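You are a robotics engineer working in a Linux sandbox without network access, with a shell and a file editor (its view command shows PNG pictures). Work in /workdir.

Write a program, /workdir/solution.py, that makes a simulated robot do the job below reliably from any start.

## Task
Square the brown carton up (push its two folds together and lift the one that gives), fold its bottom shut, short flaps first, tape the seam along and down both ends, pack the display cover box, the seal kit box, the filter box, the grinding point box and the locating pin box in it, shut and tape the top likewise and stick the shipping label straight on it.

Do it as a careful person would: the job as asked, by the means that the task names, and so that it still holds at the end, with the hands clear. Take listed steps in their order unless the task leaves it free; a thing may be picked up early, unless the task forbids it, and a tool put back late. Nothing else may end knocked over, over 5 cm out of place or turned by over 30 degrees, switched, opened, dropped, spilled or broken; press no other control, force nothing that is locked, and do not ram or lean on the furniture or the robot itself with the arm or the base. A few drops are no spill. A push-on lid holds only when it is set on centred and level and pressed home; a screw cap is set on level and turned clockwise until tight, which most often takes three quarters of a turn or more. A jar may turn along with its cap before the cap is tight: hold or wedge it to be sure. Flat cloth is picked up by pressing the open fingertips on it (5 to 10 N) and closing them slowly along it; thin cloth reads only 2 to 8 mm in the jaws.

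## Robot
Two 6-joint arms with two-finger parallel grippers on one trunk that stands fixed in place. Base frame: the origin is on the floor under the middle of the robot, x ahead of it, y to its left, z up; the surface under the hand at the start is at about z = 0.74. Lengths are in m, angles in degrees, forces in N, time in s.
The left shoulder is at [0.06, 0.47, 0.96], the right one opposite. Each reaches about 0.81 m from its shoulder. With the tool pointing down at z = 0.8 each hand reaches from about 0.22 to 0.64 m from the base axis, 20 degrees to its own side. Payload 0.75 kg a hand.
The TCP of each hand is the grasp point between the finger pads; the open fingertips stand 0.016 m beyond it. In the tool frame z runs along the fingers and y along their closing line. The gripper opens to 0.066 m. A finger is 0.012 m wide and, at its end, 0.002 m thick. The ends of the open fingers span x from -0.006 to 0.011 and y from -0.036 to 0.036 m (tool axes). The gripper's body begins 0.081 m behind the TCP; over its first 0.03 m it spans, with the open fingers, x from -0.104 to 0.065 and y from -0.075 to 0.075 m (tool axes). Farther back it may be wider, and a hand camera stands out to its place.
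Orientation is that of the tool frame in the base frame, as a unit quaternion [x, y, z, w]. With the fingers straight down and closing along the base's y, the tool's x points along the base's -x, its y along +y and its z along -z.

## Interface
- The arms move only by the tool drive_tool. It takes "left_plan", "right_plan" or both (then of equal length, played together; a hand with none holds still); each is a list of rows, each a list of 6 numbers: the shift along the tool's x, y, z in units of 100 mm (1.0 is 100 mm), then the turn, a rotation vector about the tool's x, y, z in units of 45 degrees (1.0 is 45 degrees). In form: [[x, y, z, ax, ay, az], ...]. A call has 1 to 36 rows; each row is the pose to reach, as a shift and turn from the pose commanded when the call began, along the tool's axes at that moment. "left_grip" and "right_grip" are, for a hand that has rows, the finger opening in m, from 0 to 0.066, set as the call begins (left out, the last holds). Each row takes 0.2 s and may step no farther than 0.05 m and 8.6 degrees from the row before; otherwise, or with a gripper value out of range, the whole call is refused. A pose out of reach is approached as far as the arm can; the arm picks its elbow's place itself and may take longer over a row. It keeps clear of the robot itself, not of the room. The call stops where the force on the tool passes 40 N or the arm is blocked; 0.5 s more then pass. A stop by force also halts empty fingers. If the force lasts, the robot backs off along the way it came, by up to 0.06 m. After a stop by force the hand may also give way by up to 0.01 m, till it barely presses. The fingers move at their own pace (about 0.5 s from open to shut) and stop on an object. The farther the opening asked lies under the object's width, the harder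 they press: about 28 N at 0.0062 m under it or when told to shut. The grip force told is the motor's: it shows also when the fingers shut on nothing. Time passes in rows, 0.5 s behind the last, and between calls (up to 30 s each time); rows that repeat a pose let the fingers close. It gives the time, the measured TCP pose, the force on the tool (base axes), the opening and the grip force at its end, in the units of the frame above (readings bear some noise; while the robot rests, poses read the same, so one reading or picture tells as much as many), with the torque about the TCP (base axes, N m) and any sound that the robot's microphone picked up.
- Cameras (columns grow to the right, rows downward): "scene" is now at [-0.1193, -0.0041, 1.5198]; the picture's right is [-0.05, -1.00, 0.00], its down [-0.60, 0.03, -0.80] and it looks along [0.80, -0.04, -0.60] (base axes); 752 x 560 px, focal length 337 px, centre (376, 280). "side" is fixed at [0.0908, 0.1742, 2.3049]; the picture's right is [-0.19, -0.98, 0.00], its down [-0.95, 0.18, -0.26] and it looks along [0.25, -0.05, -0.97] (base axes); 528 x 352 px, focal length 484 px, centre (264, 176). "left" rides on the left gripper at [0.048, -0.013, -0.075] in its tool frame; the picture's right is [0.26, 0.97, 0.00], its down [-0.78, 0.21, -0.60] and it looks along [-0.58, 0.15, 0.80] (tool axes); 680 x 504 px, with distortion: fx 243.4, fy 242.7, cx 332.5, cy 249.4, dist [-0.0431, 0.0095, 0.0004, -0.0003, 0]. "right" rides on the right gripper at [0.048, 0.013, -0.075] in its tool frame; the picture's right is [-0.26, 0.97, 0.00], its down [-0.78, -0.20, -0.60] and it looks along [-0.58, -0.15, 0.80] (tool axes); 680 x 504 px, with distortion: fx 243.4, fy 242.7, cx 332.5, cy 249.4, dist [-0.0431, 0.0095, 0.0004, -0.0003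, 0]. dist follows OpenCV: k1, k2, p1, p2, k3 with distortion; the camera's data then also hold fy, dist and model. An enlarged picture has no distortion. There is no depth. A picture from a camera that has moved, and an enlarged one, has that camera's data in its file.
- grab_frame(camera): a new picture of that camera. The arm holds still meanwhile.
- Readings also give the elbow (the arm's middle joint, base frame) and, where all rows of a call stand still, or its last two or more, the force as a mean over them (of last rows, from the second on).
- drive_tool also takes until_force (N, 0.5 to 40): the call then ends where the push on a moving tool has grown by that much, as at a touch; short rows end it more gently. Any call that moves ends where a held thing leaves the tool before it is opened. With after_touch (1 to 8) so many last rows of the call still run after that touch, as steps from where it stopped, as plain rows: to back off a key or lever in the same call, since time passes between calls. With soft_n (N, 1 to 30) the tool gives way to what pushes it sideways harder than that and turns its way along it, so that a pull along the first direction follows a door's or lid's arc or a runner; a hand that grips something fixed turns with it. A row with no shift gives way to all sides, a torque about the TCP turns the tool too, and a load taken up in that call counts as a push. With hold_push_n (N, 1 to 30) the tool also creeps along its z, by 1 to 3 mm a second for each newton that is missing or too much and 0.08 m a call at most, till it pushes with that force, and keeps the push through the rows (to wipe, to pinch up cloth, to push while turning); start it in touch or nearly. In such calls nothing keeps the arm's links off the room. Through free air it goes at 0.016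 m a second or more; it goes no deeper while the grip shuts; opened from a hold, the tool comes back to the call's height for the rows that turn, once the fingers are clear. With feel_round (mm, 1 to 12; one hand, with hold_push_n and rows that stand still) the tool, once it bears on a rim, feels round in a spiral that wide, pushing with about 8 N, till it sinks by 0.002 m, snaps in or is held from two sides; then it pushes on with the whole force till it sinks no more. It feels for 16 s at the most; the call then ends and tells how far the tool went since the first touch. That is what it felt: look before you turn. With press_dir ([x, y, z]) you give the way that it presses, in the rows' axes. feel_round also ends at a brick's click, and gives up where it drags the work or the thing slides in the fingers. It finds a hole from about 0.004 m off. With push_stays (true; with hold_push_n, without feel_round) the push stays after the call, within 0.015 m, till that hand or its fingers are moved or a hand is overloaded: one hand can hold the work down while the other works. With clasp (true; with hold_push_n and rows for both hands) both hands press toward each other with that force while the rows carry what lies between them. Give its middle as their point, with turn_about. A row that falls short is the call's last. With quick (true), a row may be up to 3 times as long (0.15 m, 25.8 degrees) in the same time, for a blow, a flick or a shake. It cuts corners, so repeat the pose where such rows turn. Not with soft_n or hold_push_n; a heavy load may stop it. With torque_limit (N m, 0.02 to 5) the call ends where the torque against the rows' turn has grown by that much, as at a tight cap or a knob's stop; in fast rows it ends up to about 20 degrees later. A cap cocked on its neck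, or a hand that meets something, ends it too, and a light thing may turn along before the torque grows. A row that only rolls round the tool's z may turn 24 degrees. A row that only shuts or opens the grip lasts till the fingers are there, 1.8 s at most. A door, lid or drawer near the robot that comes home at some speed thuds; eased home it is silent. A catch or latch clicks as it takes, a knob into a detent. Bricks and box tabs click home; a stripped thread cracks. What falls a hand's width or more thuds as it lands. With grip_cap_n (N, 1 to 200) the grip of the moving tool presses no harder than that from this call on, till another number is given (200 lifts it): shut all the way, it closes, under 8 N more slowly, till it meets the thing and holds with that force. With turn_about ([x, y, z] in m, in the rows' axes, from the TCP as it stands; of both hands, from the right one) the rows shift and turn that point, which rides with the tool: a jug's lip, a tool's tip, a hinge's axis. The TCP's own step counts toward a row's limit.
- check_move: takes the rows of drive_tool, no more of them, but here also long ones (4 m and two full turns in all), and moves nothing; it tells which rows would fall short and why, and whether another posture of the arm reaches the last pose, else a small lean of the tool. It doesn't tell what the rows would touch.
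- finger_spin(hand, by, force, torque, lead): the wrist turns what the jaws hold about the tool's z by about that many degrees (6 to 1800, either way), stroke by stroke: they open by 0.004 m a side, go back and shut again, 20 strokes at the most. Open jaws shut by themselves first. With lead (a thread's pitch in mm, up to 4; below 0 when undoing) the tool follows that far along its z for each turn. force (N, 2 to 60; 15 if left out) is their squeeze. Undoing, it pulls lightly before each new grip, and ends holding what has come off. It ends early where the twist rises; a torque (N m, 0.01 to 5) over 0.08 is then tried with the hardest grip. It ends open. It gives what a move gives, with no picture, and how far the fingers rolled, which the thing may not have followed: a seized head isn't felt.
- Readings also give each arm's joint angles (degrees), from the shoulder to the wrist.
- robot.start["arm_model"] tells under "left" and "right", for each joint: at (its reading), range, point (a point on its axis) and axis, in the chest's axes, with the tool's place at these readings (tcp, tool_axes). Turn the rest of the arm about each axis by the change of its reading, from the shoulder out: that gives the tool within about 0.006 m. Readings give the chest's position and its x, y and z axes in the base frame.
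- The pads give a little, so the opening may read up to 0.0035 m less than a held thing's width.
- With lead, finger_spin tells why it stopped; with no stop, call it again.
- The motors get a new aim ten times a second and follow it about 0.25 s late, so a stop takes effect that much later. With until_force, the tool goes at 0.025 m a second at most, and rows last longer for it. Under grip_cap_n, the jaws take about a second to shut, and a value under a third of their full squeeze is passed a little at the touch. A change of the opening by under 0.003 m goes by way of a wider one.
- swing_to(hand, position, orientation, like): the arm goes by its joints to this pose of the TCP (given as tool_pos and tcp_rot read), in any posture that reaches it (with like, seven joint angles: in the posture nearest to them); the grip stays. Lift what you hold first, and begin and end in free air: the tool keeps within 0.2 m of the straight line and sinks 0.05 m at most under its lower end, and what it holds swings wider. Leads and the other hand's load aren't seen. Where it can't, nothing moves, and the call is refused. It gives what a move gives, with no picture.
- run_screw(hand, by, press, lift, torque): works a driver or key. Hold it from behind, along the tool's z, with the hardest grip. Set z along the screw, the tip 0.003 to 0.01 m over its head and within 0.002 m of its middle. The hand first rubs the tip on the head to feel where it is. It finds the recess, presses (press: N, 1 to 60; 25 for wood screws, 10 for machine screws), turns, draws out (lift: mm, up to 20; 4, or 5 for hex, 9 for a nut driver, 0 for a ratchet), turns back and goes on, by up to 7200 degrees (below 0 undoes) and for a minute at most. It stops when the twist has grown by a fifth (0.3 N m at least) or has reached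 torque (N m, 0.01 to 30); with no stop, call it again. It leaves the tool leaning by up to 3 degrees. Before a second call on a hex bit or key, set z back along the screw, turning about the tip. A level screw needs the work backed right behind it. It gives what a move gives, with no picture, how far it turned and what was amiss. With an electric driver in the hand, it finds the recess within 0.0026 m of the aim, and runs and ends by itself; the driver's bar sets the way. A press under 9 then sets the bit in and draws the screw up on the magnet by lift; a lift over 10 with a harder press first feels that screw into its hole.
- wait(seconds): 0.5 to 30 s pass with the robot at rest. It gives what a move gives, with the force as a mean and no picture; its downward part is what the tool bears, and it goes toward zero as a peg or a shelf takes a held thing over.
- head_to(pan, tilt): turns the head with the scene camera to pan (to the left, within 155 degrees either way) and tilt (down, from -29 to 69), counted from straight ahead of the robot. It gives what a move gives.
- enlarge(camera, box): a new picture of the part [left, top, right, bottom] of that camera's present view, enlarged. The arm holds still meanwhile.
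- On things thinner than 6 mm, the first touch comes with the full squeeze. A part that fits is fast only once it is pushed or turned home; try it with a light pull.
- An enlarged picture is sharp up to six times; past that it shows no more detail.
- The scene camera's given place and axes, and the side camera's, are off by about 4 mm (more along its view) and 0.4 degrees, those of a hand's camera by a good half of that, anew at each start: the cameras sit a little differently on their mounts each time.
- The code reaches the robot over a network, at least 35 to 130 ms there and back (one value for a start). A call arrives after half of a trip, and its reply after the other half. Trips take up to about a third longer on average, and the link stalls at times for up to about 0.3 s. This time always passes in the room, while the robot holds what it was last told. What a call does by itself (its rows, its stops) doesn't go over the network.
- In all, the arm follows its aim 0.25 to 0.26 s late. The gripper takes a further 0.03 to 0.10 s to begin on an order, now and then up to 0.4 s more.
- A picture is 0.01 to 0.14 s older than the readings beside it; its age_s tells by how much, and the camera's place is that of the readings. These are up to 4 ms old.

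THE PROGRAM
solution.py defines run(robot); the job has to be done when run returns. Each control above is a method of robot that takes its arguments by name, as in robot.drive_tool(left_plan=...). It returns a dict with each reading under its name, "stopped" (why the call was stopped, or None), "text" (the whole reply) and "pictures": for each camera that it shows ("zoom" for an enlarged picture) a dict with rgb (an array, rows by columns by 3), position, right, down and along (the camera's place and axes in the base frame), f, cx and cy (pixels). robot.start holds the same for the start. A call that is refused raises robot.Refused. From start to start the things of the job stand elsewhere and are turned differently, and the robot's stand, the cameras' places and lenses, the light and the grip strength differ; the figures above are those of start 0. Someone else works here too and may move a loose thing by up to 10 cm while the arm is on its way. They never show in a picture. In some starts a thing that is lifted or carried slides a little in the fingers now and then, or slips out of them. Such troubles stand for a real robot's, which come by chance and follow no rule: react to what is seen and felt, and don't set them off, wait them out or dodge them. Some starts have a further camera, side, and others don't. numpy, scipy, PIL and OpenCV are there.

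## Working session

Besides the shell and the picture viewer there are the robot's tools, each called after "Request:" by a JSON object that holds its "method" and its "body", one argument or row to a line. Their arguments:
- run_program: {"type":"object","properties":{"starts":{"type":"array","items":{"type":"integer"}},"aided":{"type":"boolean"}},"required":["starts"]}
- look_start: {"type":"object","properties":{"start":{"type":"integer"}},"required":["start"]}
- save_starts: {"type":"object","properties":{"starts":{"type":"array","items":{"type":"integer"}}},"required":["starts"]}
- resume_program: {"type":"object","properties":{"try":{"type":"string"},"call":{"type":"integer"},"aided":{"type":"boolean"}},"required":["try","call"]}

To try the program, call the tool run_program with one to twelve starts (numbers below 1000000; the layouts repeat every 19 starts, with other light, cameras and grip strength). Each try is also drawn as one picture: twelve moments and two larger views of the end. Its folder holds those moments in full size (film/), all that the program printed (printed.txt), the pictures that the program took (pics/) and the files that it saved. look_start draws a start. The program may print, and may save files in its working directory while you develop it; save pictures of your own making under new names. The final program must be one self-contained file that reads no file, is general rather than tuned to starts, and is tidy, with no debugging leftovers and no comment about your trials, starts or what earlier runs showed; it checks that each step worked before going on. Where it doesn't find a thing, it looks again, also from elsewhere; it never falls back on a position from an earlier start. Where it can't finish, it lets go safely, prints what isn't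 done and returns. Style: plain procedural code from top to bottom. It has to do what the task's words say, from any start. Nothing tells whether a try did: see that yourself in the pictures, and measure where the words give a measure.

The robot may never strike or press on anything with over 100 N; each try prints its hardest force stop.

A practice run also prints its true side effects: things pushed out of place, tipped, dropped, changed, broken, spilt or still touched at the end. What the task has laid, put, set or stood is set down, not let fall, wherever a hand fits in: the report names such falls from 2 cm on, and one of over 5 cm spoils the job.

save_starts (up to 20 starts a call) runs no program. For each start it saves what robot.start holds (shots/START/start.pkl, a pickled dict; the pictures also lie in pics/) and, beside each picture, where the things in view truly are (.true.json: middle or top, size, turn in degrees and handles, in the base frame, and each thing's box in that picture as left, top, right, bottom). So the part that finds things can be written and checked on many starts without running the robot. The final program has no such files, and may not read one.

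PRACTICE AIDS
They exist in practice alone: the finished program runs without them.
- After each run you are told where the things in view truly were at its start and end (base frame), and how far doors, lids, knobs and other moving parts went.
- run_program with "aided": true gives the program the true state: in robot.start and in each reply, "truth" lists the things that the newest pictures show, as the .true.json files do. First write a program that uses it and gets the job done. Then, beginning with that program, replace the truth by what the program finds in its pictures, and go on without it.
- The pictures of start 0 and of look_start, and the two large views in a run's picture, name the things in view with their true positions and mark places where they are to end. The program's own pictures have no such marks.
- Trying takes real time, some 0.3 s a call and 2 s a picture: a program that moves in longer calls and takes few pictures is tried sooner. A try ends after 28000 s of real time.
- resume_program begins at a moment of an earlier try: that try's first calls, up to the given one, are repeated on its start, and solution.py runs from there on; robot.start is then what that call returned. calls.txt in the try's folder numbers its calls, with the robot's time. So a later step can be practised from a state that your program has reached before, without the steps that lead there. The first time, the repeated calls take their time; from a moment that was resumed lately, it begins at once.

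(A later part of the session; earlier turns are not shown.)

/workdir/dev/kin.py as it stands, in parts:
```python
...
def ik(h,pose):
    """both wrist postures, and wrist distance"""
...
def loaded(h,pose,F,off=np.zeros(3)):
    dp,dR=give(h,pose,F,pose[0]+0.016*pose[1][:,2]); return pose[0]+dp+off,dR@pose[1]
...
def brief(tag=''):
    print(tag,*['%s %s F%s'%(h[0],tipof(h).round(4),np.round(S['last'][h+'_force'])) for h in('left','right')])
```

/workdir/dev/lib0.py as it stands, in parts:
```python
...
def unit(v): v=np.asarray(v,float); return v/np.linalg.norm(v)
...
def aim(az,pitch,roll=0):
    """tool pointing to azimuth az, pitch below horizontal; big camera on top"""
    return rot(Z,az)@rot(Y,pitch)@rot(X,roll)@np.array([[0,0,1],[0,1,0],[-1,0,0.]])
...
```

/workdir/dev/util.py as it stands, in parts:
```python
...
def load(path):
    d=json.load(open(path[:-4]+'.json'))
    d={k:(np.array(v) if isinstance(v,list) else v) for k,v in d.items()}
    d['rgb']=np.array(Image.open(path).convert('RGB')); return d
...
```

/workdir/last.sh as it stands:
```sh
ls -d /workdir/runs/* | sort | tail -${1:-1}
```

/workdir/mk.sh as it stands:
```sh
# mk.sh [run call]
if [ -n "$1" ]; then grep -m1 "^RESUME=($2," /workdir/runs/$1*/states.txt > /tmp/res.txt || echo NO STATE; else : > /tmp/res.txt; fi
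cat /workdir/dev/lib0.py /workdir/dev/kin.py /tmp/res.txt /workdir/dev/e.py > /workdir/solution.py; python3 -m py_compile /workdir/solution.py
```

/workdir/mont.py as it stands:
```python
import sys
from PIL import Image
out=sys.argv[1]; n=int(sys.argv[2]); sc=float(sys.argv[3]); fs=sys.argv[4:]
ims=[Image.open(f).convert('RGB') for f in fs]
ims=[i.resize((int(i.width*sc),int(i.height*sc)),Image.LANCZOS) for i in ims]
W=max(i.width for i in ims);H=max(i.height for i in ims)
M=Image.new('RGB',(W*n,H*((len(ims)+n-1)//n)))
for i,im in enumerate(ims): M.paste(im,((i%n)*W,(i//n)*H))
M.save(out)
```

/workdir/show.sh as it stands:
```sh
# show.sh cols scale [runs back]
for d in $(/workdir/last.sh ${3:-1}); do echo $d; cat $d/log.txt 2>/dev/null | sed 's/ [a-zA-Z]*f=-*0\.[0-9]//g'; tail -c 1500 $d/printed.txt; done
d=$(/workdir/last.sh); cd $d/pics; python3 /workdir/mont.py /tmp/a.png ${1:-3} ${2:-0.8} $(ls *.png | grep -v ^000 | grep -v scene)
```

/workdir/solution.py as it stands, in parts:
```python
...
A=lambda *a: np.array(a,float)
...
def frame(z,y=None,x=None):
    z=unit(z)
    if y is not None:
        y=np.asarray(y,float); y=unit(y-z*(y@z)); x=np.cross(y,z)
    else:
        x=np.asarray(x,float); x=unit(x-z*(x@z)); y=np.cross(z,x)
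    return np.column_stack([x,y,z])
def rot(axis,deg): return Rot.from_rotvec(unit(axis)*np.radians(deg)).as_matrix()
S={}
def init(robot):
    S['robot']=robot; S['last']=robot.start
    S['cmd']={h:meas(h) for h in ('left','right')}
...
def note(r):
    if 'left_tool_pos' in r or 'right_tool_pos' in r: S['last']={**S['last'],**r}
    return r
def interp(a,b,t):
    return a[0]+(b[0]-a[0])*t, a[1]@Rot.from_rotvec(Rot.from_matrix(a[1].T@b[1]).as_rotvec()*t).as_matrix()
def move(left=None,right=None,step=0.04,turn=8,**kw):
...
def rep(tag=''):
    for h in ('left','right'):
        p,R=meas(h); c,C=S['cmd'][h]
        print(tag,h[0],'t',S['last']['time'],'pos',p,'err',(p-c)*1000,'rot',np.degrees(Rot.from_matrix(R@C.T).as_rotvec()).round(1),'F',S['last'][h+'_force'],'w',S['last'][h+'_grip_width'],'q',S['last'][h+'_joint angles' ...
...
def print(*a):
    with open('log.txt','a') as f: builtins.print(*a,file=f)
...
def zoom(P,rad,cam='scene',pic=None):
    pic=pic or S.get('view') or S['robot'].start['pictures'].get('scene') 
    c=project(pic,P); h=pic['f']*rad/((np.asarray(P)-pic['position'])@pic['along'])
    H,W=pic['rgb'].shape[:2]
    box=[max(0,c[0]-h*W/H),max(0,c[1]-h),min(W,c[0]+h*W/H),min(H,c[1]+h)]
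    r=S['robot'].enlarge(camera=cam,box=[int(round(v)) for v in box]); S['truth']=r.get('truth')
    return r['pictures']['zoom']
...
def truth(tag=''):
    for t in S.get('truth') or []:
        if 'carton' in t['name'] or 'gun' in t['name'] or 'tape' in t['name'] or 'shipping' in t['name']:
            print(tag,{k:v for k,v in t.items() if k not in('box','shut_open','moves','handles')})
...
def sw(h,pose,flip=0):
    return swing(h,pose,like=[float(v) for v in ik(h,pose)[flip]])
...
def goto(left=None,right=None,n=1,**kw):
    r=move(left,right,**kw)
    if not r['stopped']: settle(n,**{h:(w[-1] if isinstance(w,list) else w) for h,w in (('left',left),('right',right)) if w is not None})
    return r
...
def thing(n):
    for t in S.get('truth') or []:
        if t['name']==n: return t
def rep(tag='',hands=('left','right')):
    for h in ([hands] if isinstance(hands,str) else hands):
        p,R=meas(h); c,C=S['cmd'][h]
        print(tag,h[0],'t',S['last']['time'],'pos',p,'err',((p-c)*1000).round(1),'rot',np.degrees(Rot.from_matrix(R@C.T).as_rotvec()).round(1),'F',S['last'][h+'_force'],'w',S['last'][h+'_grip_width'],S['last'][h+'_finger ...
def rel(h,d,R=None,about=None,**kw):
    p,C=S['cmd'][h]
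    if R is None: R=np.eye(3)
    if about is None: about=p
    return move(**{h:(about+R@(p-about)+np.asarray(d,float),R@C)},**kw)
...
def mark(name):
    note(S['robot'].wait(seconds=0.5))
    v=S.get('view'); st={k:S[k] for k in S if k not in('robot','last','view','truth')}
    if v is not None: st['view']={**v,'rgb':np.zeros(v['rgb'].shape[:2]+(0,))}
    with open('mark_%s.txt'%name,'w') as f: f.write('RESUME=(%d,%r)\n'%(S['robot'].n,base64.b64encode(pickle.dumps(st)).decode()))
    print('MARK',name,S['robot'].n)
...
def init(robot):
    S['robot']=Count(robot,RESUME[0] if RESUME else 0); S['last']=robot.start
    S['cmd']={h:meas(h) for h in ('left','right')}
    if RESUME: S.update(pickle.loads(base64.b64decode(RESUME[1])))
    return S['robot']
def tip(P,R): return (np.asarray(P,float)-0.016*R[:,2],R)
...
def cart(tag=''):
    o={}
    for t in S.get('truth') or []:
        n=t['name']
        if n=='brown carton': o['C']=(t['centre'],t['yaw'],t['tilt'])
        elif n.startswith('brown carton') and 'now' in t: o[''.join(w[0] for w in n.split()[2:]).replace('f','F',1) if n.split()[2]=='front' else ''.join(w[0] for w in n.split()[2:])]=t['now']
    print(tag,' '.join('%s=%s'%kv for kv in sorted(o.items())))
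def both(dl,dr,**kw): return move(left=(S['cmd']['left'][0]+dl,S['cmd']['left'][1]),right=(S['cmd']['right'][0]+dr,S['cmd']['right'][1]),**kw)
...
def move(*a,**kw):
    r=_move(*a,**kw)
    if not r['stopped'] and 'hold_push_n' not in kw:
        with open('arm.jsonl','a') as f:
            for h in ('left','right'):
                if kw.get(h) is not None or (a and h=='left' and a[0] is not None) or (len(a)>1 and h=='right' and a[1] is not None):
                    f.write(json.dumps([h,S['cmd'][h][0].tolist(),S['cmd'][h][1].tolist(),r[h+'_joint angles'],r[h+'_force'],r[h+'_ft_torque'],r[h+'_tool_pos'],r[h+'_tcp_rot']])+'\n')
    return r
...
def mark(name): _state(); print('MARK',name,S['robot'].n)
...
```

View /tmp/a.png

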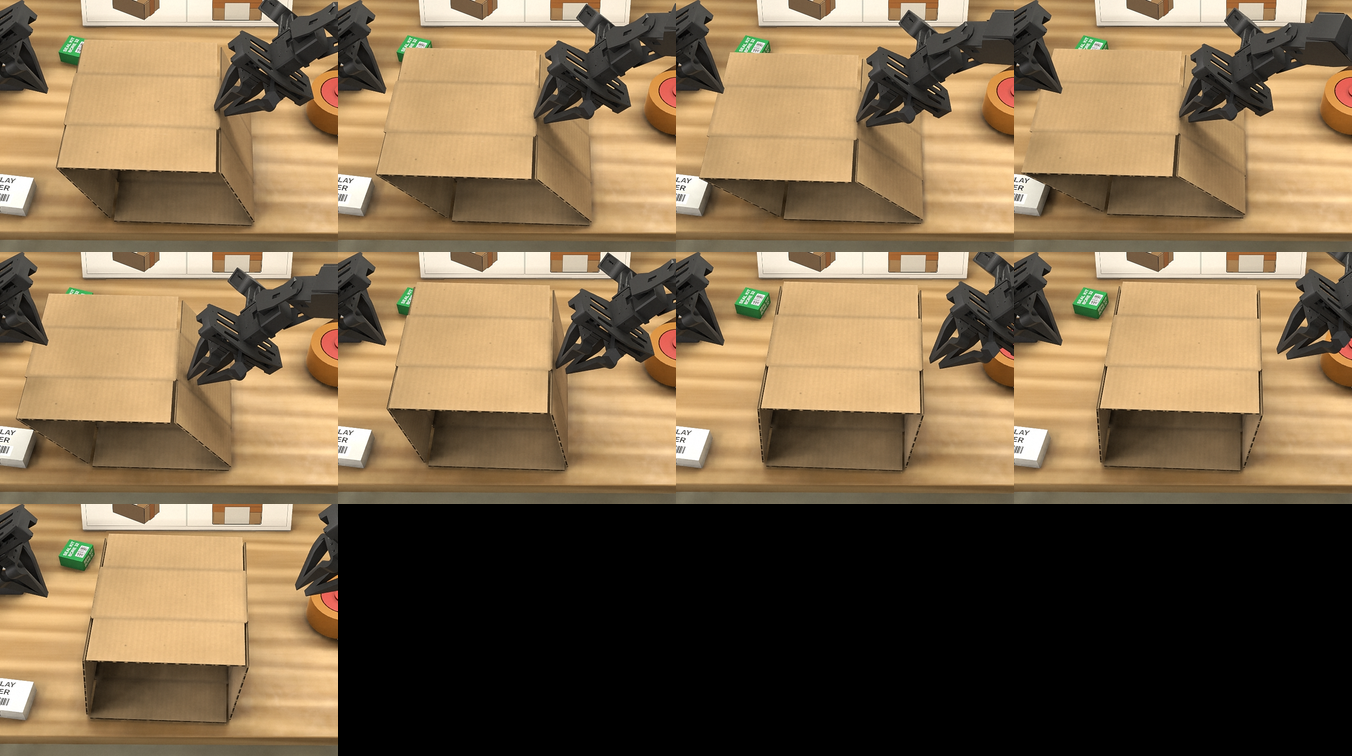

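```bash
cd /workdir; python3 - <<'E'
import pickle
d=pickle.load(open('shots/2/start.pkl','rb'))
print([j['range'] for j in d['arm_model']['right']['joints']] if 'joints' in d['arm_model']['right'] else d['arm_model']['right'])
E
cat >> dev/kin.py <<'E'
def clamp_pose(h,Cc,l,e,beta,squeeze=0.0):
    """tips on the short wall, in a line along e; l points to the left end"""
    s=1 if h=='left' else -1
    R=frame(-s*l,y=s*e)
    R=R@rot(Y,-beta)
    lead=max(-0.006*R[:,0]@(-s*l),0.011*R[:,0]@(-s*l))
    return tip(Cc+s*l*(0.1135+lead-squeeze),R)
E
cat > dev/e.py <<'E'
def run(robot):
    robot=init(robot)
    C=A(0.44,0.03,0.85)
    def see(t=''): brief(t); zoom(C,0.22); cart()
    a0=137
    f=lambda a:A(0,-0.15*np.cos(np.radians(a)),0.15*np.sin(np.radians(a)))
    def to(a):
        nonlocal a0
        p,R=S['cmd']['right']; move(right=[(p+f(t)-f(a0),R) for t in np.linspace(a0,a,2+int(abs(a-a0)/6))[1:]]); a0=a
    rel('right',A(0,-0.01,0.008)); brief()
    note(robot.wait(seconds=10))
    to(95); see()
    rel('right',A(0,-0.04,0.04)); see('off')
    t=thing('brown carton'); Cc=A(*t['centre'])+0.0765*Z; l=-rot(Z,t['yaw'])@X; w=np.cross(l,Z)
    Cc=Cc-0.02*w
    H=('left','right')
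    P=lambda C,l,e,b,sq:{h:clamp_pose(h,C,l,e,b,sq) for h in H}
    for h,p in P(Cc,l,w,30,0).items(): print(h,p[1].round(2),ik(h,p))
    g=P(Cc+0.08*Z,l,w,30,-0.04)
    for h in H: sw(h,g[h])
    goto(**P(Cc,l,w,30,-0.015),left_grip=0.04,right_grip=0.04); see('pre'); mark('pre')
    off={h:S['cmd'][h][0]-P(Cc,l,w,30,-0.015)[h][0] for h in H}; print(off)
    def L(C,l,e,b,F=6):
        return {h:loaded(h,p,F*l*(-1 if h=='left' else 1),off[h]*Z) for h,p in P(C,l,e,b,0).items()}
    def path(ws,**kw): return move(**{h:[w[h] for w in ws] for h in H},**kw)
    path([L(Cc,l,w,30)],step=0.008); see('clamped')
    Cm=A(0.41,0.0,0.94)
    path([L(Cm,Y,X,30)],step=0.02); see('up')
    path([L(Cm,Y,rot(Y,a)@X,30*np.cos(np.radians(a))) for a in range(10,91,10)]); see('turned'); rep()
    path([L(A(0.41,0,0.887),Y,-Z,0)],step=0.01); see('down')
    path([L(A(0.41,0,0.887),Y,-Z,0,-8)],step=0.01); both(0.03*Y,-0.03*Y); see('free'); truth()
    mark('end')
E
./mk.sh 024 43; python3 - <<'E'
exec(open('/workdir/solution.py').read())
import builtins
for h in ('left','right'):
  for e,b in ((X,30),(rot(Y,45)@X,21),(-Z,0)):
    p=clamp_pose(h,A(.41,0,.88),Y,e,b); builtins.print(h,p[0],p[1][:,0].round(2),p[1][:,2].round(2),ik(h,p)[0].round())
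E
```

```text
{'at': [63.31, 34.87, 0.0, 40.25, 0.1, 106.24, 62.84], 'range': [[-175.0, 175.0], [-104.0, 70.0], [0.0, 0.0], [2.0, 178.0], [-175.0, 175.0], [-105.0, 126.0], [-175.0, 175.0]], 'point': [[0.06, -0.47, -0.0481], [0.06, -0.47, 0.0], [0.06, -0.47, 0.0], [0.159, -0.2731, 0.2121], [0.2458, -0.1004, 0.2634], [0.2892, -0.0141, 0.2891], [0.288, -0.0162, 0.1844]], 'axis': [[0.0, 0.0, 1.0], [-0.8934, 0.4492, 0.0], [0.0, 0.0, 0.0], [-0.8934, 0.4492, 0.0], [0.4341, 0.8635, 0.2568], [-0.8936, 0.4488, 0.0017], [-0.0122, -0.0204, -0.9997]], 'slides': [False, False, False, False, False, False, False], 'tcp': [0.2869, -0.0181, 0.0894], 'tool_axes': [[-0.9999, -0.0078, 0.0115], [-0.008, 0.9998, -0.0203], [-0.0114, -0.0204, -0.9997]]}
left [0.41   0.1329 0.872 ] [ 0.   -0.5  -0.87] [ 0.   -0.87  0.5 ] [  25.   60.    0.  101.  123.  111. -162.]
left [0.4059 0.1324 0.8759] [-0.66 -0.36 -0.66] [ 0.25 -0.93  0.25] [  27.   48.    0.  119.  134.   96. -123.]
left [0.41   0.1295 0.88  ] [-1.  0.  0.] [ 0. -1.  0.] [ 22.  41.   0. 112. 110.  80. -65.]
right [ 0.41   -0.1329  0.872 ] [ 0.    0.5  -0.87] [0.   0.87 0.5 ] [  25.   60.    0.  101.  123.  111. -162.]
right [ 0.4059 -0.1324  0.8759] [-0.66  0.36 -0.66] [0.25 0.93 0.25] [  27.   48.    0.  119.  134.   96. -123.]
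right [ 0.41   -0.1295  0.88  ] [-1.  0.  0.] [0. 1. 0.] [ 22.  41.   0. 112. 110.  80. -65.]
```

```bash
cd /workdir; sed -i 's/R=R@rot(Y,-beta)/R=R@rot(Y,beta)/' dev/kin.py; ./mk.sh 024 43; python3 - <<'E'
exec(open('/workdir/solution.py').read())
import builtins
for h in ('right',):
  for e,b in ((X,30),(rot(Y,45)@X,21),(-Z,0)):
    p=clamp_pose(h,A(.41,0,.88),Y,e,b); builtins.print(h,p[0],p[1][:,0].round(2),p[1][:,2].round(2),ik(h,p)[0].round())
E
```

```text
right [ 0.41   -0.1304  0.888 ] [ 0.   -0.5  -0.87] [ 0.    0.87 -0.5 ] [  25.   25.    0.  111.   85.   52. -128.]
right [ 0.4141 -0.1306  0.8841] [-0.66 -0.36 -0.66] [-0.25  0.93 -0.25] [ 21.  38.   0. 100.  84.  75. -90.]
right [ 0.41   -0.1295  0.88  ] [-1.  0.  0.] [0. 1. 0.] [ 22.  41.   0. 112. 110.  80. -65.]
```

Request:
{"method": "resume_program", "body": {
  "try": "024_start2",
  "call": 43,
  "aided": true
}}

```text
start 2: the program ran to its end; ended at 67 s after 22 calls; force stops 0; side effects: none; picture: runs/025_start2/film.png
truly, at the start (base frame, m): brown carton middle [0.465, 0.125, 0.742], turned -90.0 degrees; display cover box middle [0.344, 0.31, 0.752], turned -98.0 degrees; brown carton inside top [0.42, 0.125, 0.818], turned -90.0 degrees; seal kit box middle [0.67, 0.221, 0.752], turned -18.0 degrees; filter box middle [0.489, 0.428, 0.758], turned -147.0 degrees; grinding point box middle [0.357, 0.568, 0.751], turned 152.0 degrees; locating pin box middle [0.484, -0.443, 0.754], turned -180.0 degrees; shipping label middle [0.6, 0.37, 0.815], turned -90.0 degrees; brown carton back bottom flap middle [0.376, -0.025, 0.751], turned to 0.0 degrees (shut 90.0, open 0.0); brown carton back wall middle [0.465, -0.025, 0.751], turned to 178.0 degrees (shut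 90.0, open 0.0); brown carton front bottom flap middle [0.376, 0.125, 0.742], turned to 0.0 degrees (shut 90.0, open 0.0); brown carton left bottom flap middle [0.38, 0.16, 0.748], turned to 0.0 degrees (shut 90.0, open 0.0); brown carton left wall middle [0.465, 0.16, 0.748], turned to 2.0 degrees (shut 90.0, open 0.0); brown carton back top flap middle [0.554, -0.025, 0.751], turned to 0.0 degrees (shut 90.0, open 0.0); label feeder middle [0.626, 0.37, 0.777], turned -90.0 degrees; brown carton front top flap middle [0.554, 0.125, 0.742], turned to 0.0 degrees (shut 90.0, open 0.0)
truly, at the end (base frame, m): brown carton middle [0.333, 0.014, 0.866], turned -94.0 degrees; display cover box middle [0.344, 0.31, 0.752], turned -98.0 degrees; brown carton inside top [0.409, 0.008, 0.911], turned -94.0 degrees; seal kit box middle [0.67, 0.221, 0.752], turned -18.0 degrees; filter box middle [0.489, 0.428, 0.758], turned -147.0 degrees; grinding point box middle [0.357, 0.568, 0.751], turned 152.0 degrees; locating pin box middle [0.484, -0.443, 0.754], turned -180.0 degrees; shipping label middle [0.6, 0.37, 0.815], turned -90.0 degrees; brown carton right wall middle [0.401, -0.105, 0.866], turned to 88.5 degrees (shut 90.0, open 0.0); brown carton left wall middle [0.418, 0.118, 0.866], turned to 88.5 degrees (shut 90.0, open 0.0); brown carton left bottom flap middle [0.418, 0.118, 0.951], turned to -0.0 degrees (shut 90.0, open 0.0); brown carton right bottom flap middle [0.401, -0.104, 0.951], turned to 1.5 degrees (shut 90.0, open 0.0); brown carton right top flap middle [0.401, -0.105, 0.782], turned to -0.0 degrees (shut 90.0, open 0.0); brown carton left top flap middle [0.418, 0.118, 0.782], turned to -0.0 degrees (shut 90.0, open 0.0); brown carton back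 wall middle [0.486, -0.001, 0.866], turned to 91.5 degrees (shut 90.0, open 0.0); red tape gun middle [0.49, -0.275, 0.769], turned 9.0 degrees
truly, parts that move: brown carton back bottom flap turns from 90 (shut) to 0 (open) degrees: 0 at the start, 0 to 0 on the way, 0 at the end; brown carton back wall turns from 90 (shut) to 0 (open) degrees: 178 at the start, 45 to 178 on the way, 91.5 at the end; brown carton front bottom flap turns from 90 (shut) to 0 (open) degrees: 0 at the start, 0 to 0.9 on the way, 0.9 at the end; brown carton left bottom flap turns from 90 (shut) to 0 (open) degrees: 0 at the start, 0 to 0 on the way, -0 at the end; brown carton left wall turns from 90 (shut) to 0 (open) degrees: 2 at the start, 2 to 135 on the way, 88.5 at the end; brown carton back top flap turns from 90 (shut) to 0 (open) degrees: 0 at the start, 0 to 0 on the way, 0 at the end; brown carton front top flap turns from 90 (shut) to 0 (open) degrees: 0 at the start, 0 to 0 on the way, 0 at the end; brown carton right wall turns from 90 (shut) to 0 (open) degrees: 113.9 at the start, 84 to 135 on the way, 88.5 at the end
```

```bash
cd /workdir; ./show.sh 4 0.45 | cut -c1-260
```

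```text
/workdir/runs/025_start2
 l [0.4066 0.2025 0.9177] F[-2.  0. -0.] r [0.431  0.0193 0.8444] F[ 3.  1. 10.]
 l [0.4066 0.2023 0.9177] F[-0.  0. -0.] r [ 0.4163 -0.0785  0.8652] F[ 5.  4. -2.]
 C=([0.433, 0.044, 0.742], -92.0, 0) bw=86.7 lw=93.3 rw=93.3
off l [0.4066 0.2023 0.9177] F[-1. -0. -1.] r [ 0.4168 -0.1181  0.9066] F[ 6.  4. -3.]
 C=([0.433, 0.044, 0.742], -92.0, 0) bw=87.5 lw=92.5 rw=92.5
left [[ 0.02  1.   -0.03]
 [ 0.5  -0.03 -0.87]
 [-0.87  0.   -0.5 ]] (array([  18.5747,   33.9253,    0.    ,  112.3012,   85.0012,   56.4299, -140.2476]), array([ 18.5747,  33.9253,   0.    , 112.3012, -94.9988, -56.4299,  39.7524]), np.float64(0.38505127798086075))
right [[-0.02 -1.    0.03]
 [-0.5   0.03  0.87]
 [-0.87  0.   -0.5 ]] (array([  31.7114,   35.9895,    0.    ,  107.596 ,   97.1204,   46.5519, -137.1431]), array([ 31.7114,  35.9895,   0.    , 107.596 , -82.8796, -46.5519,  42.8569]), np.float64(0.4039247419015441))
pre l [0.4187 0.1763 0.8166] F[-4.  3.  2.] r [ 0.4106 -0.0864  0.8175] F[-3. -3.  4.]
 C=([0.433, 0.044, 0.742], -92.0, 0) bw=87.5 lw=92.5 rw=92.5
MARK pre 54
{'left': array([ 0.0052, -0.0038,  0.006 ]), 'right': array([0.0047, 0.0046, 0.0069])}
clamped l [0.4105 0.1612 0.8161] F[-3.  6.  1.] r [ 0.4022 -0.0729  0.818 ] F[-5. -8.  1.]
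 C=([0.434, 0.046, 0.742], -92.0, 0) bw=87.7 lw=92.3 rw=92.3
up l [0.4055 0.1188 0.9262] F[ 0.  5. -4.] r [ 0.4027 -0.1145  0.9283] F[ 1. -3. -4.]
 C=([0.432, 0.015, 0.852], -90.0, 1) bw=96.0 lw=84.1 rw=84.0
turned l [0.4131 0.1187 0.9273] F[ 6.  6. -7.] r [ 0.4106 -0.116   0.9337] F[ 4. -6. -3.]
 C=([0.335, 0.022, 0.897], -95.0, 90) bw=95.2 lw=84.8 rbf=5.2 rw=84.8
 l t 62.8 pos [0.4131 0.1347 0.9277] err [ 11.7  14.9 -19. ] rot [1.5 1.4 1.7] F [6.3, 5.7, -6.9] w 0.0403 1.6 q [ 21.  32. 114. 107.  77. -57.]
 r t 62.8 pos [ 0.4106 -0.132   0.934 ] err [  9.2 -12.2 -13.6] rot [-1.   1.1 -1.7] F [4.4, -5.9, -2.8] w 0.0401 0.3 q [ 22.  31. 114. 108.  77. -56.]
down l [0.4094 0.1178 0.8883] F[-4. 10.  5.] r [ 0.408  -0.1148  0.8952] F[ -3. -10.   8.]
 C=([0.332, 0.014, 0.866], -94.0, 90) bw=91.6 lw=88.4 rbf=1.5 rw=88.4
free l [0.4219 0.1566 0.8823] F[ 3. -2. -1.] r [ 0.421  -0.1559  0.8814] F[ 3.  1. -2.]
 C=([0.333, 0.014, 0.866], -94.0, 90) bw=91.5 lw=88.5 rbf=1.5 rw=88.5
 {'name': 'brown carton', 'centre': [0.333, 0.014, 0.866], 'size': [0.22, 0.101, 0.004], 'yaw': -94.0, 'tilt': 90, 'foot_top_z': [0.816, 0.917]}
 {'name': 'brown carton inside', 'top': [0.409, 0.008, 0.911], 'size': [0.208, 0.138], 'yaw': -94.0}
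 {'name': 'shipping label', 'centre': [0.6, 0.37, 0.815], 'size': [0.076, 0.114, 0.0], 'yaw': -90.0, 'tilt': 0, 'foot_top_z': [0.814, 0.816]}
 {'name': 'brown carton right wall', 'centre': [0.401, -0.105, 0.866], 'axis': [0.0, 0.0, 1.0], 'pivot': [0.326, -0.096, 0.866], 'now': 88.5}
 {'name': 'brown carton left wall', 'centre': [0.418, 0.118, 0.866], 'axis': [0.0, 0.0, 1.0], 'pivot': [0.492, 0.109, 0.866], 'now': 88.5}
 {'name': 'brown carton left bottom flap', 'centre': [0.418, 0.118, 0.951], 'axis': [0.99, -0.1, 0.0], 'pivot': [0.418, 0.118, 0.913], 'now': -0.0}
 {'name': 'brown carton right bottom flap', 'centre': [0.401, -0.104, 0.951], 'axis': [-0.99, 0.1, 0.0], 'pivot': [0.401, -0.105, 0.913], 'now': 1.5}
 {'name': 'brown carton right top flap', 'centre': [0.401, -0.105, 0.782], 'axis': [0.99, -0.1, 0.0], 'pivot': [0.401, -0.105, 0.82], 'now': -0.0}
 {'name': 'brown carton left top flap', 'centre': [0.418, 0.118, 0.782], 'axis': [-0.99, 0.1, 0.0], 'pivot': [0.418, 0.118, 0.82], 'now': -0.0}
 {'name': 'brown carton back wall', 'centre': [0.486, -0.001, 0.866], 'axis': [0.0, 0.0, 1.0], 'pivot': [0.475, -0.111, 0.866], 'now': 91.5}
 {'name': 'red tape gun', 'centre': [0.49, -0.275, 0.769], 'size': [0.307, 0.125, 0.058], 'yaw': 9.0, 'tilt': 0, 'foot_top_z': [0.74, 0.798]}
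MARK end 65
```

View /tmp/a.png

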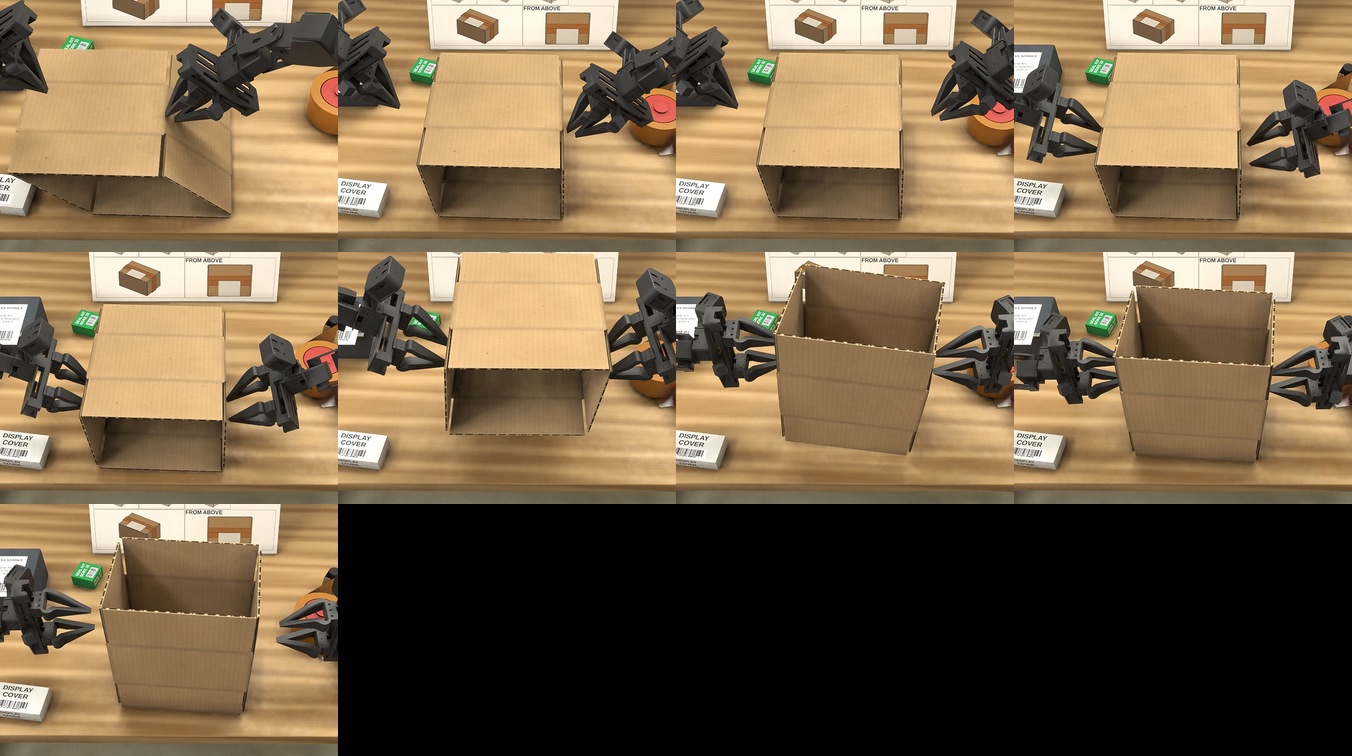

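```bash
cd /workdir; cat >> dev/kin.py <<'E'
H=('left','right')
def path(ws,**kw): return move(**{h:[w[h] for w in ws] for h in ws[0]},**kw)
def see(t='',C=(0.42,0.0,0.9),r=0.2): brief(t); zoom(A(*C),r); cart()
E
cat > dev/e.py <<'E'
def run(robot):
    robot=init(robot)
    Cc=A(0.4095,0.0065,0.913); l=unit(A(0.017,0.223,0)); w=np.cross(l,Z)
    def P(a,r=0.045,pitch=50,out=0.0):
        o={}
        for h,s in (('left',1),('right',-1)):
            d=np.cos(np.radians(a))*Z-s*l*np.sin(np.radians(a)); n=s*l*np.cos(np.radians(a))+Z*np.sin(np.radians(a))
            R=aim(np.degrees(np.arctan2(-s*l[1],-s*l[0])),pitch)
            lead=max(0.006*R[:,0]@n,-0.011*R[:,0]@n)
            o[h]=tip(Cc+s*l*0.11+r*d+n*(0.0035+lead+out)+0.006*Z,R)
        return o
    path([P(0,out=0.03)],left_grip=0,right_grip=0); see('pre')
    path([P(a) for a in range(0,91,15)],step=0.015); see(90)
    path([P(a) for a in (70,50,30)],step=0.015); see('back')
    path([P(a,pitch=50+max(0,a-75)/3) for a in range(30,121,15)],step=0.015); see(120)
    path([P(a) for a in (90,70,50)],step=0.015); see('back')
    path([P(a,pitch=50+max(0,a-75)/3,r=0.045-max(0,a-75)/6000) for a in range(60,151,15)],step=0.015); see(150)
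    note(robot.wait(seconds=10)); see()
    path([P(a) for a in (100,70,50)],step=0.015); see('back')
    note(robot.wait(seconds=20)); see()
    mark('end')
E
./mk.sh 025 65
```

```text
(no output)
```

Request:
{"method": "resume_program", "body": {
  "try": "025_start2",
  "call": 65,
  "aided": true
}}

```text
start 2: the program ran to its end; ended at 113 s after 18 calls; force stops 0; side effects: none; picture: runs/026_start2/film.png
truly, at the start (base frame, m): brown carton middle [0.465, 0.125, 0.742], turned -90.0 degrees; display cover box middle [0.344, 0.31, 0.752], turned -98.0 degrees; brown carton inside top [0.42, 0.125, 0.818], turned -90.0 degrees; seal kit box middle [0.67, 0.221, 0.752], turned -18.0 degrees; filter box middle [0.489, 0.428, 0.758], turned -147.0 degrees; grinding point box middle [0.357, 0.568, 0.751], turned 152.0 degrees; locating pin box middle [0.484, -0.443, 0.754], turned -180.0 degrees; shipping label middle [0.6, 0.37, 0.815], turned -90.0 degrees; brown carton back bottom flap middle [0.376, -0.025, 0.751], turned to 0.0 degrees (shut 90.0, open 0.0); brown carton back wall middle [0.465, -0.025, 0.751], turned to 178.0 degrees (shut 90.0, open 0.0); brown carton front bottom flap middle [0.376, 0.125, 0.742], turned to 0.0 degrees (shut 90.0, open 0.0); brown carton left bottom flap middle [0.38, 0.16, 0.748], turned to 0.0 degrees (shut 90.0, open 0.0); brown carton left wall middle [0.465, 0.16, 0.748], turned to 2.0 degrees (shut 90.0, open 0.0); brown carton back top flap middle [0.554, -0.025, 0.751], turned to 0.0 degrees (shut 90.0, open 0.0); label feeder middle [0.626, 0.37, 0.777], turned -90.0 degrees; brown carton front top flap middle [0.554, 0.125, 0.742], turned to 0.0 degrees (shut 90.0, open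 0.0)
truly, at the end (base frame, m): brown carton middle [0.334, 0.028, 0.866], turned -99.0 degrees; display cover box middle [0.344, 0.31, 0.752], turned -98.0 degrees; brown carton inside top [0.409, 0.016, 0.911], turned -99.0 degrees; seal kit box middle [0.67, 0.221, 0.752], turned -18.0 degrees; filter box middle [0.489, 0.428, 0.758], turned -147.0 degrees; grinding point box middle [0.357, 0.568, 0.751], turned 152.0 degrees; locating pin box middle [0.484, -0.443, 0.754], turned -180.0 degrees; shipping label middle [0.6, 0.37, 0.815], turned -90.0 degrees; brown carton left bottom flap middle [0.42, 0.088, 0.928], turned to 67.1 degrees (shut 90.0, open 0.0); brown carton right bottom flap middle [0.399, -0.061, 0.914], turned to 89.4 degrees (shut 90.0, open 0.0); brown carton right wall middle [0.391, -0.098, 0.866], turned to 87.4 degrees (shut 90.0, open 0.0); brown carton left wall middle [0.427, 0.123, 0.866], turned to 87.4 degrees (shut 90.0, open 0.0); brown carton front bottom flap middle [0.333, 0.028, 0.955], turned to -1.5 degrees (shut 90.0, open 0.0); brown carton back bottom flap middle [0.485, -0.003, 0.955], turned to -1.4 degrees (shut 90.0, open 0.0); brown carton back wall middle [0.484, -0.003, 0.866], turned to 92.6 degrees (shut 90.0, open 0.0); brown carton right top flap middle [0.391, -0.098, 0.782], turned to -0.0 degrees (shut 90.0, open 0.0)
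truly, parts that move: brown carton back bottom flap turns from 90 (shut) to 0 (open) degrees: 0 at the start, -4.7 to 0 on the way, -1.4 at the end; brown carton back wall turns from 90 (shut) to 0 (open) degrees: 178 at the start, 45 to 178 on the way, 92.6 at the end; brown carton front bottom flap turns from 90 (shut) to 0 (open) degrees: 0 at the start, -5.1 to 0.9 on the way, -1.5 at the end; brown carton left bottom flap turns from 90 (shut) to 0 (open) degrees: 0 at the start, 0 to 112.4 on the way, 67.1 at the end; brown carton left wall turns from 90 (shut) to 0 (open) degrees: 2 at the start, 2 to 135 on the way, 87.4 at the end; brown carton back top flap turns from 90 (shut) to 0 (open) degrees: 0 at the start, 0 to 0 on the way, 0 at the end; brown carton front top flap turns from 90 (shut) to 0 (open) degrees: 0 at the start, 0 to 0 on the way, 0 at the end; brown carton right wall turns from 90 (shut) to 0 (open) degrees: 135 at the start, 84 to 135 on the way, 87.4 at the end
```

```bash
cd /workdir; ./show.sh 4 0.45 | cut -c1-260
```

```text
/workdir/runs/026_start2
pre l [0.4173 0.158  0.9456] F[ 1.  0. -3.] r [ 0.3943 -0.1449  0.946 ] F[ 1.  0. -3.]
 C=([0.333, 0.014, 0.866], -94.0, 90) lw=88.5 rbf=1.5 rw=88.5
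90 l [0.4257 0.0863 0.9303] F[-4. 10.  9.] r [ 0.4192 -0.0748  0.9338] F[ -4. -13.  13.]
 C=([0.347, 0.025, 0.866], -95.0, 90) Fbf=-3.6 bbf=-3.6 bw=94.1 lbf=66.5 lw=85.9 rbf=66.5 rw=85.9
back l [0.4161 0.0993 0.9453] F[ 6. -5. -1.] r [ 0.4011 -0.0848  0.9458] F[ 6.  4. -0.]
 C=([0.335, 0.026, 0.866], -96.0, 90) Fbf=-1.5 bbf=-1.5 bw=93.7 lbf=38.1 lw=86.3 rbf=35.3 rw=86.3
120 l [0.4374 0.0845 0.9244] F[ 0.  9. 16.] r [ 0.423  -0.0725  0.9273] F[ -6. -16.  20.]
 C=([0.357, 0.026, 0.865], -96.0, 90) Fbf=-5.1 bbf=-4.7 bw=94.0 lbf=72.0 lw=86.0 rbf=70.7 rw=86.0
back l [0.413  0.0816 0.9362] F[ 6. -5.  0.] r [ 0.3996 -0.0677  0.9373] F[6. 5. 1.]
 C=([0.338, 0.027, 0.866], -96.0, 90) Fbf=-1.4 bbf=-1.3 bw=92.6 lbf=63.6 lw=87.4 rbf=63.7 rw=87.4
150 l [0.4214 0.0928 0.905 ] F[-2.  8. 12.] r [ 0.405  -0.0755  0.9028] F[-4. -7.  9.]
 C=([0.341, 0.025, 0.866], -96.0, 90) bbf=-1.3 bw=92.2 lbf=112.3 lw=87.8 rbf=141.8 rw=87.8
 l [0.4217 0.0932 0.905 ] F[-2.  6. 13.] r [ 0.4053 -0.0764  0.9006] F[-2. -6.  9.]
 C=([0.341, 0.025, 0.866], -96.0, 90) bbf=-1.3 bw=92.2 lbf=112.4 lw=87.8 rbf=145.9 rw=87.8
back l [0.4125 0.0832 0.9328] F[ 6. -5. -2.] r [ 0.4009 -0.07    0.9337] F[ 5.  4. -1.]
 C=([0.334, 0.028, 0.866], -99.0, 90) Fbf=-1.5 bbf=-1.4 bw=92.6 lbf=67.1 lw=87.4 rbf=89.4 rw=87.4
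 l [0.4122 0.0846 0.9345] F[ 2. -2. -1.] r [ 0.4006 -0.0717  0.9351] F[ 3.  2. -1.]
 C=([0.334, 0.028, 0.866], -99.0, 90) Fbf=-1.5 bbf=-1.4 bw=92.6 lbf=67.1 lw=87.4 rbf=89.4 rw=87.4
MARK end 83
```

View /tmp/a.png

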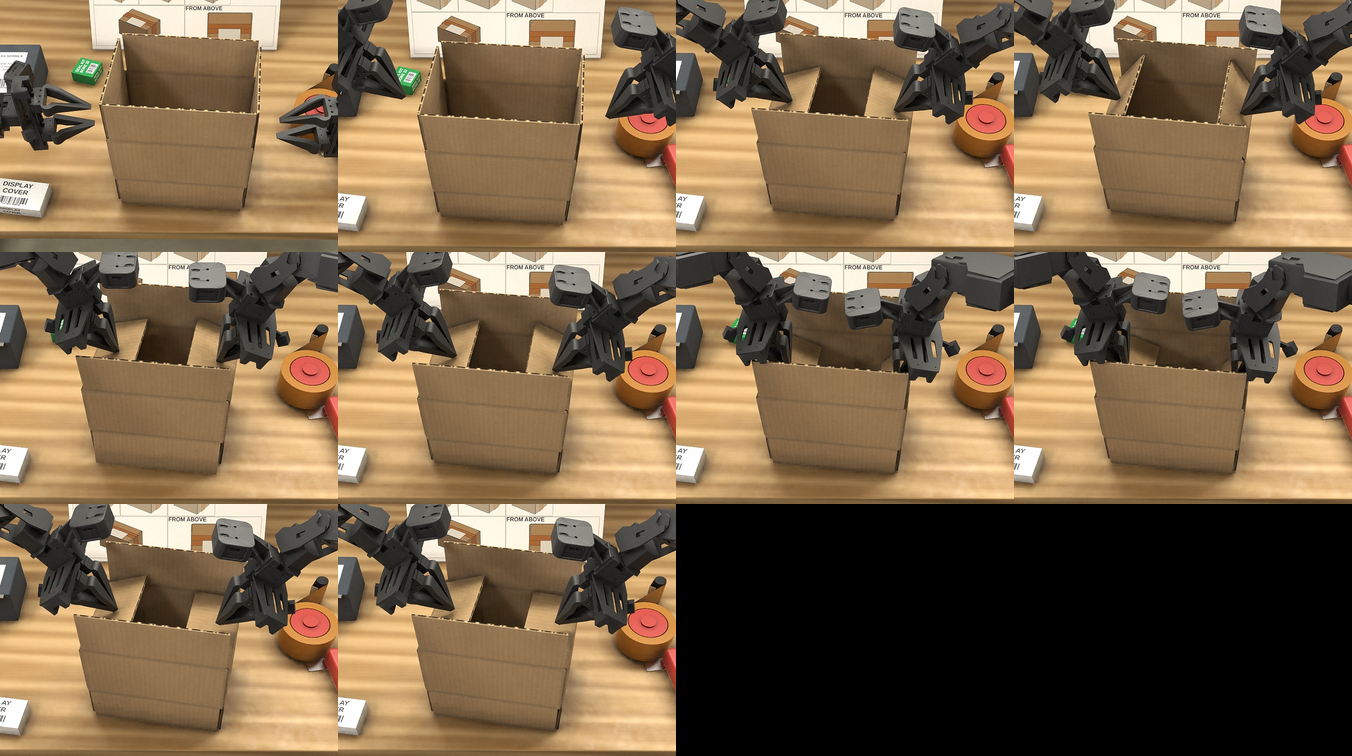

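```bash
cd /workdir/runs/026_start2/pics; ls; python3 /workdir/mont.py /tmp/a.png 2 1.0 $(ls *zoom*.png | sed -n '3p;5p;6p;7p')
```

```text
080_zoom.json
080_zoom.png
083_zoom.json
083_zoom.png
085_zoom.json
085_zoom.png
087_zoom.json
087_zoom.png
090_zoom.json
090_zoom.png
092_zoom.json
092_zoom.png
094_zoom.json
094_zoom.png
097_zoom.json
097_zoom.png
099_zoom.json
099_zoom.png
102_zoom.json
102_zoom.png
```

View /tmp/a.png

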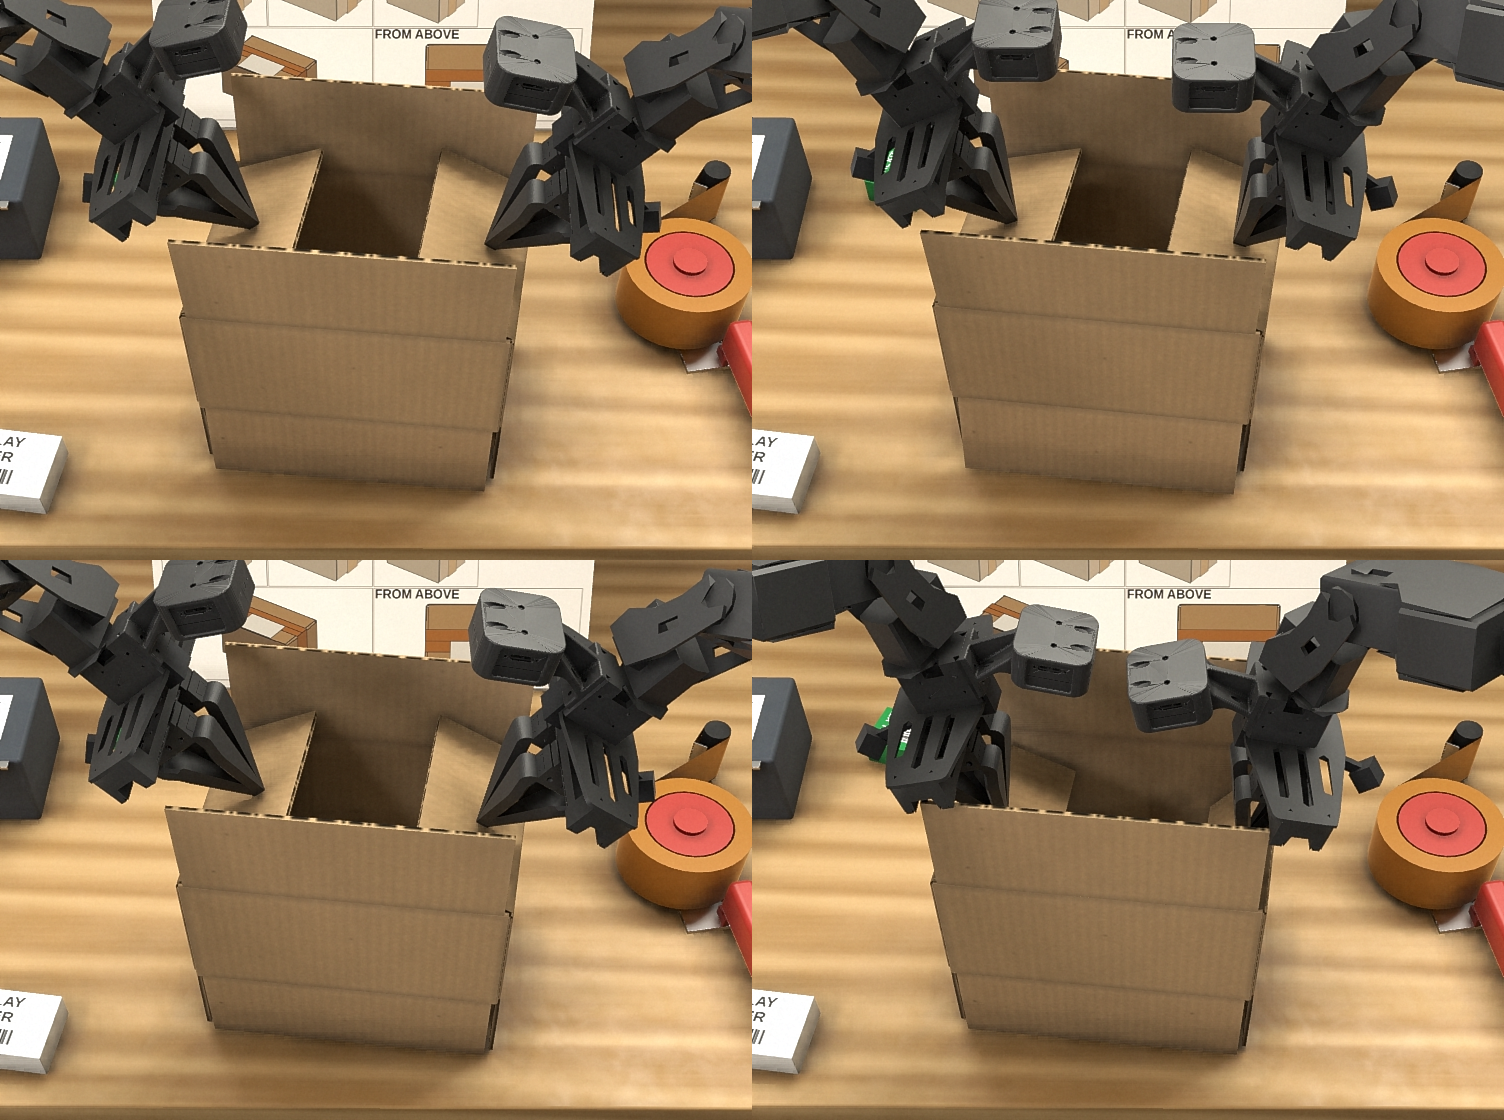

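```bash
cd /workdir; sed -n '/^def run/,$p' runs/007_start2/solution.py | head -40; cat dev/gunlib.py; cat > dev/e.py <<'E'
def run(robot):
    robot=init(robot)
    Cc=A(0.4095,0.0065,0.913); l=unit(A(0.017,0.223,0)); w=np.cross(l,Z)
    def P(a,r=0.045,tilt=45,out=0.0,up=0.006):
        o={}
        for h,s in (('left',1),('right',-1)):
            d=np.cos(np.radians(a))*Z-s*l*np.sin(np.radians(a)); n=s*l*np.cos(np.radians(a))+Z*np.sin(np.radians(a))
            R=rot(w,-s*tilt)@frame(-Z,y=l)
            o[h]=tip(Cc+s*l*0.11+r*d+n*(0.0055+out)+up*Z+0.008*w,R)
        return o
    g=P(0,out=0.05)
    both(0.03*Y+0.1*Z,-0.03*Y+0.1*Z,left_grip=0,right_grip=0)
    path([g]); see('pre')
    path([P(a,tilt=np.interp(a,[0,60,145],[45,40,12]),r=np.interp(a,[90,145],[0.045,0.04]),up=np.interp(a,[0,100],[0.006,0.002])) for a in (0,20,40,60,80,100,115,130,145)],step=0.015); see(145)
    note(robot.wait(seconds=15))
    both(0.12*Z+0.02*Y,0.12*Z-0.02*Y); see('back'); mark('short')
    t=thing('brown carton inside'); Cc=A(*t['top'][:2],0.917); l=-rot(Z,t['yaw'])@X; w=np.cross(l,Z)
    def Q(a,r=0.05,out=0.0):
        o={}
        for h,s in (('left',1),('right',-1)):
            d=np.cos(np.radians(a))*Z-s*w*np.sin(np.radians(a)); n=s*w*np.cos(np.radians(a))+Z*np.sin(np.radians(a))
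            R=aim(np.degrees(np.arctan2(-s*l[1],-s*l[0])),48)
            o[h]=tip(Cc+s*w*0.075+s*l*0.035+r*d+n*(0.009+out)+0.004*Z,R)
        return o
    g=Q(0,out=0.03)
    path([{h:(g[h][0]+0.06*Z,g[h][1]) for h in H},g]); see('pre')
    path([Q(a) for a in range(0,91,15)],step=0.015); see(90)
    both(-0.006*Z,-0.006*Z); see(); note(robot.wait(seconds=30))
    both(0.06*Z+0.02*Y,0.06*Z-0.02*Y); see('back'); mark('long')
E
./mk.sh 025 65
```

```text
def run(robot):
    robot=init(robot)
    sw('right',(A(0.3,-0.5,0.95),D)); head(-12,48)
    g=thing('red tape gun'); print(g)
    u=rot(Z,g['yaw'])@X; v=np.cross(Z,u); H=A(*g['handles'][0])
    R=frame(-Z,y=v)
    P=H-u*0.02+A(0,0,-0.005)
    goto(right=(P+Z*0.07,R),right_grip=0.05); goto(right=(P,R),n=2); rep('at','right')
    grip('right',0); rep('grip','right')
    p=S['cmd']['right'][0]; N=p+u*0.262
    move(right=[(N+rot(v,a)@(p-N)*(1+a/1500),R) for a in range(0,81,5)],step=0.02); rep('up','right')
    rel('right',[-0.1,0,0.08],step=0.02)
    goto(left=(A(0.42,0.19,0.85),frame(A(0.2,-0.4,-1),x=-X)),left_grip=0)
    move(left=(A(0.42,0.19,0.745),frame(A(0.2,-0.4,-1),x=-X))); rep('hold','left')
    R=rot(X,30)@D; off=A(0,-0.037,0.252)
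    T=A(0.40,0.0,0.80)
    goto(right=(T-R@off,R),step=0.02); rep('over','right'); zoom(T,0.12); truth()
    mark('a')
    rel('right',[0,0,-0.03],step=0.01); rep('dn','right')
    for i in range(3):
        rel('right',[0,0,-0.01],step=0.01); rep('dn','right')
    zoom(T-0.04*Z,0.12); print(thing('red tape gun'))
    for i in range(4):
        rel('right',[0,-0.025,0],step=0.01); rep('go','right')
        if i%2: zoom(T-0.04*Z-0.05*Y,0.12); print(thing('red tape gun'))
    mark('b')
    for i in range(3):
        rel('right',[0,0,0.03],step=0.01); rep('up','right')
        zoom(T-0.0*Z-0.05*Y,0.12); print(thing('red tape gun'))
    print([t['name'] for t in S['truth']])
def gun(tag,T=None,rad=0.2):
    p,R=meas('right')
    zoom(p+R[:,2]*0.12 if T is None else T,rad); g=thing('red tape gun')
    if 'handles' in g:
        d=A(*g['centre'])-g['handles'][0]
        print(tag,'dir',d,'side angle',np.degrees(np.arcsin(d[0]/0.093)).round(1),'tool',np.degrees(np.arcsin(R[0,2])).round(1),'yaw',g['yaw'],'tilt',g['tilt'],'handle-tcp',R.T@(g['handles'][0]-p),'foot',g['foot_top_z'][0])
    else: print(tag,g)
```

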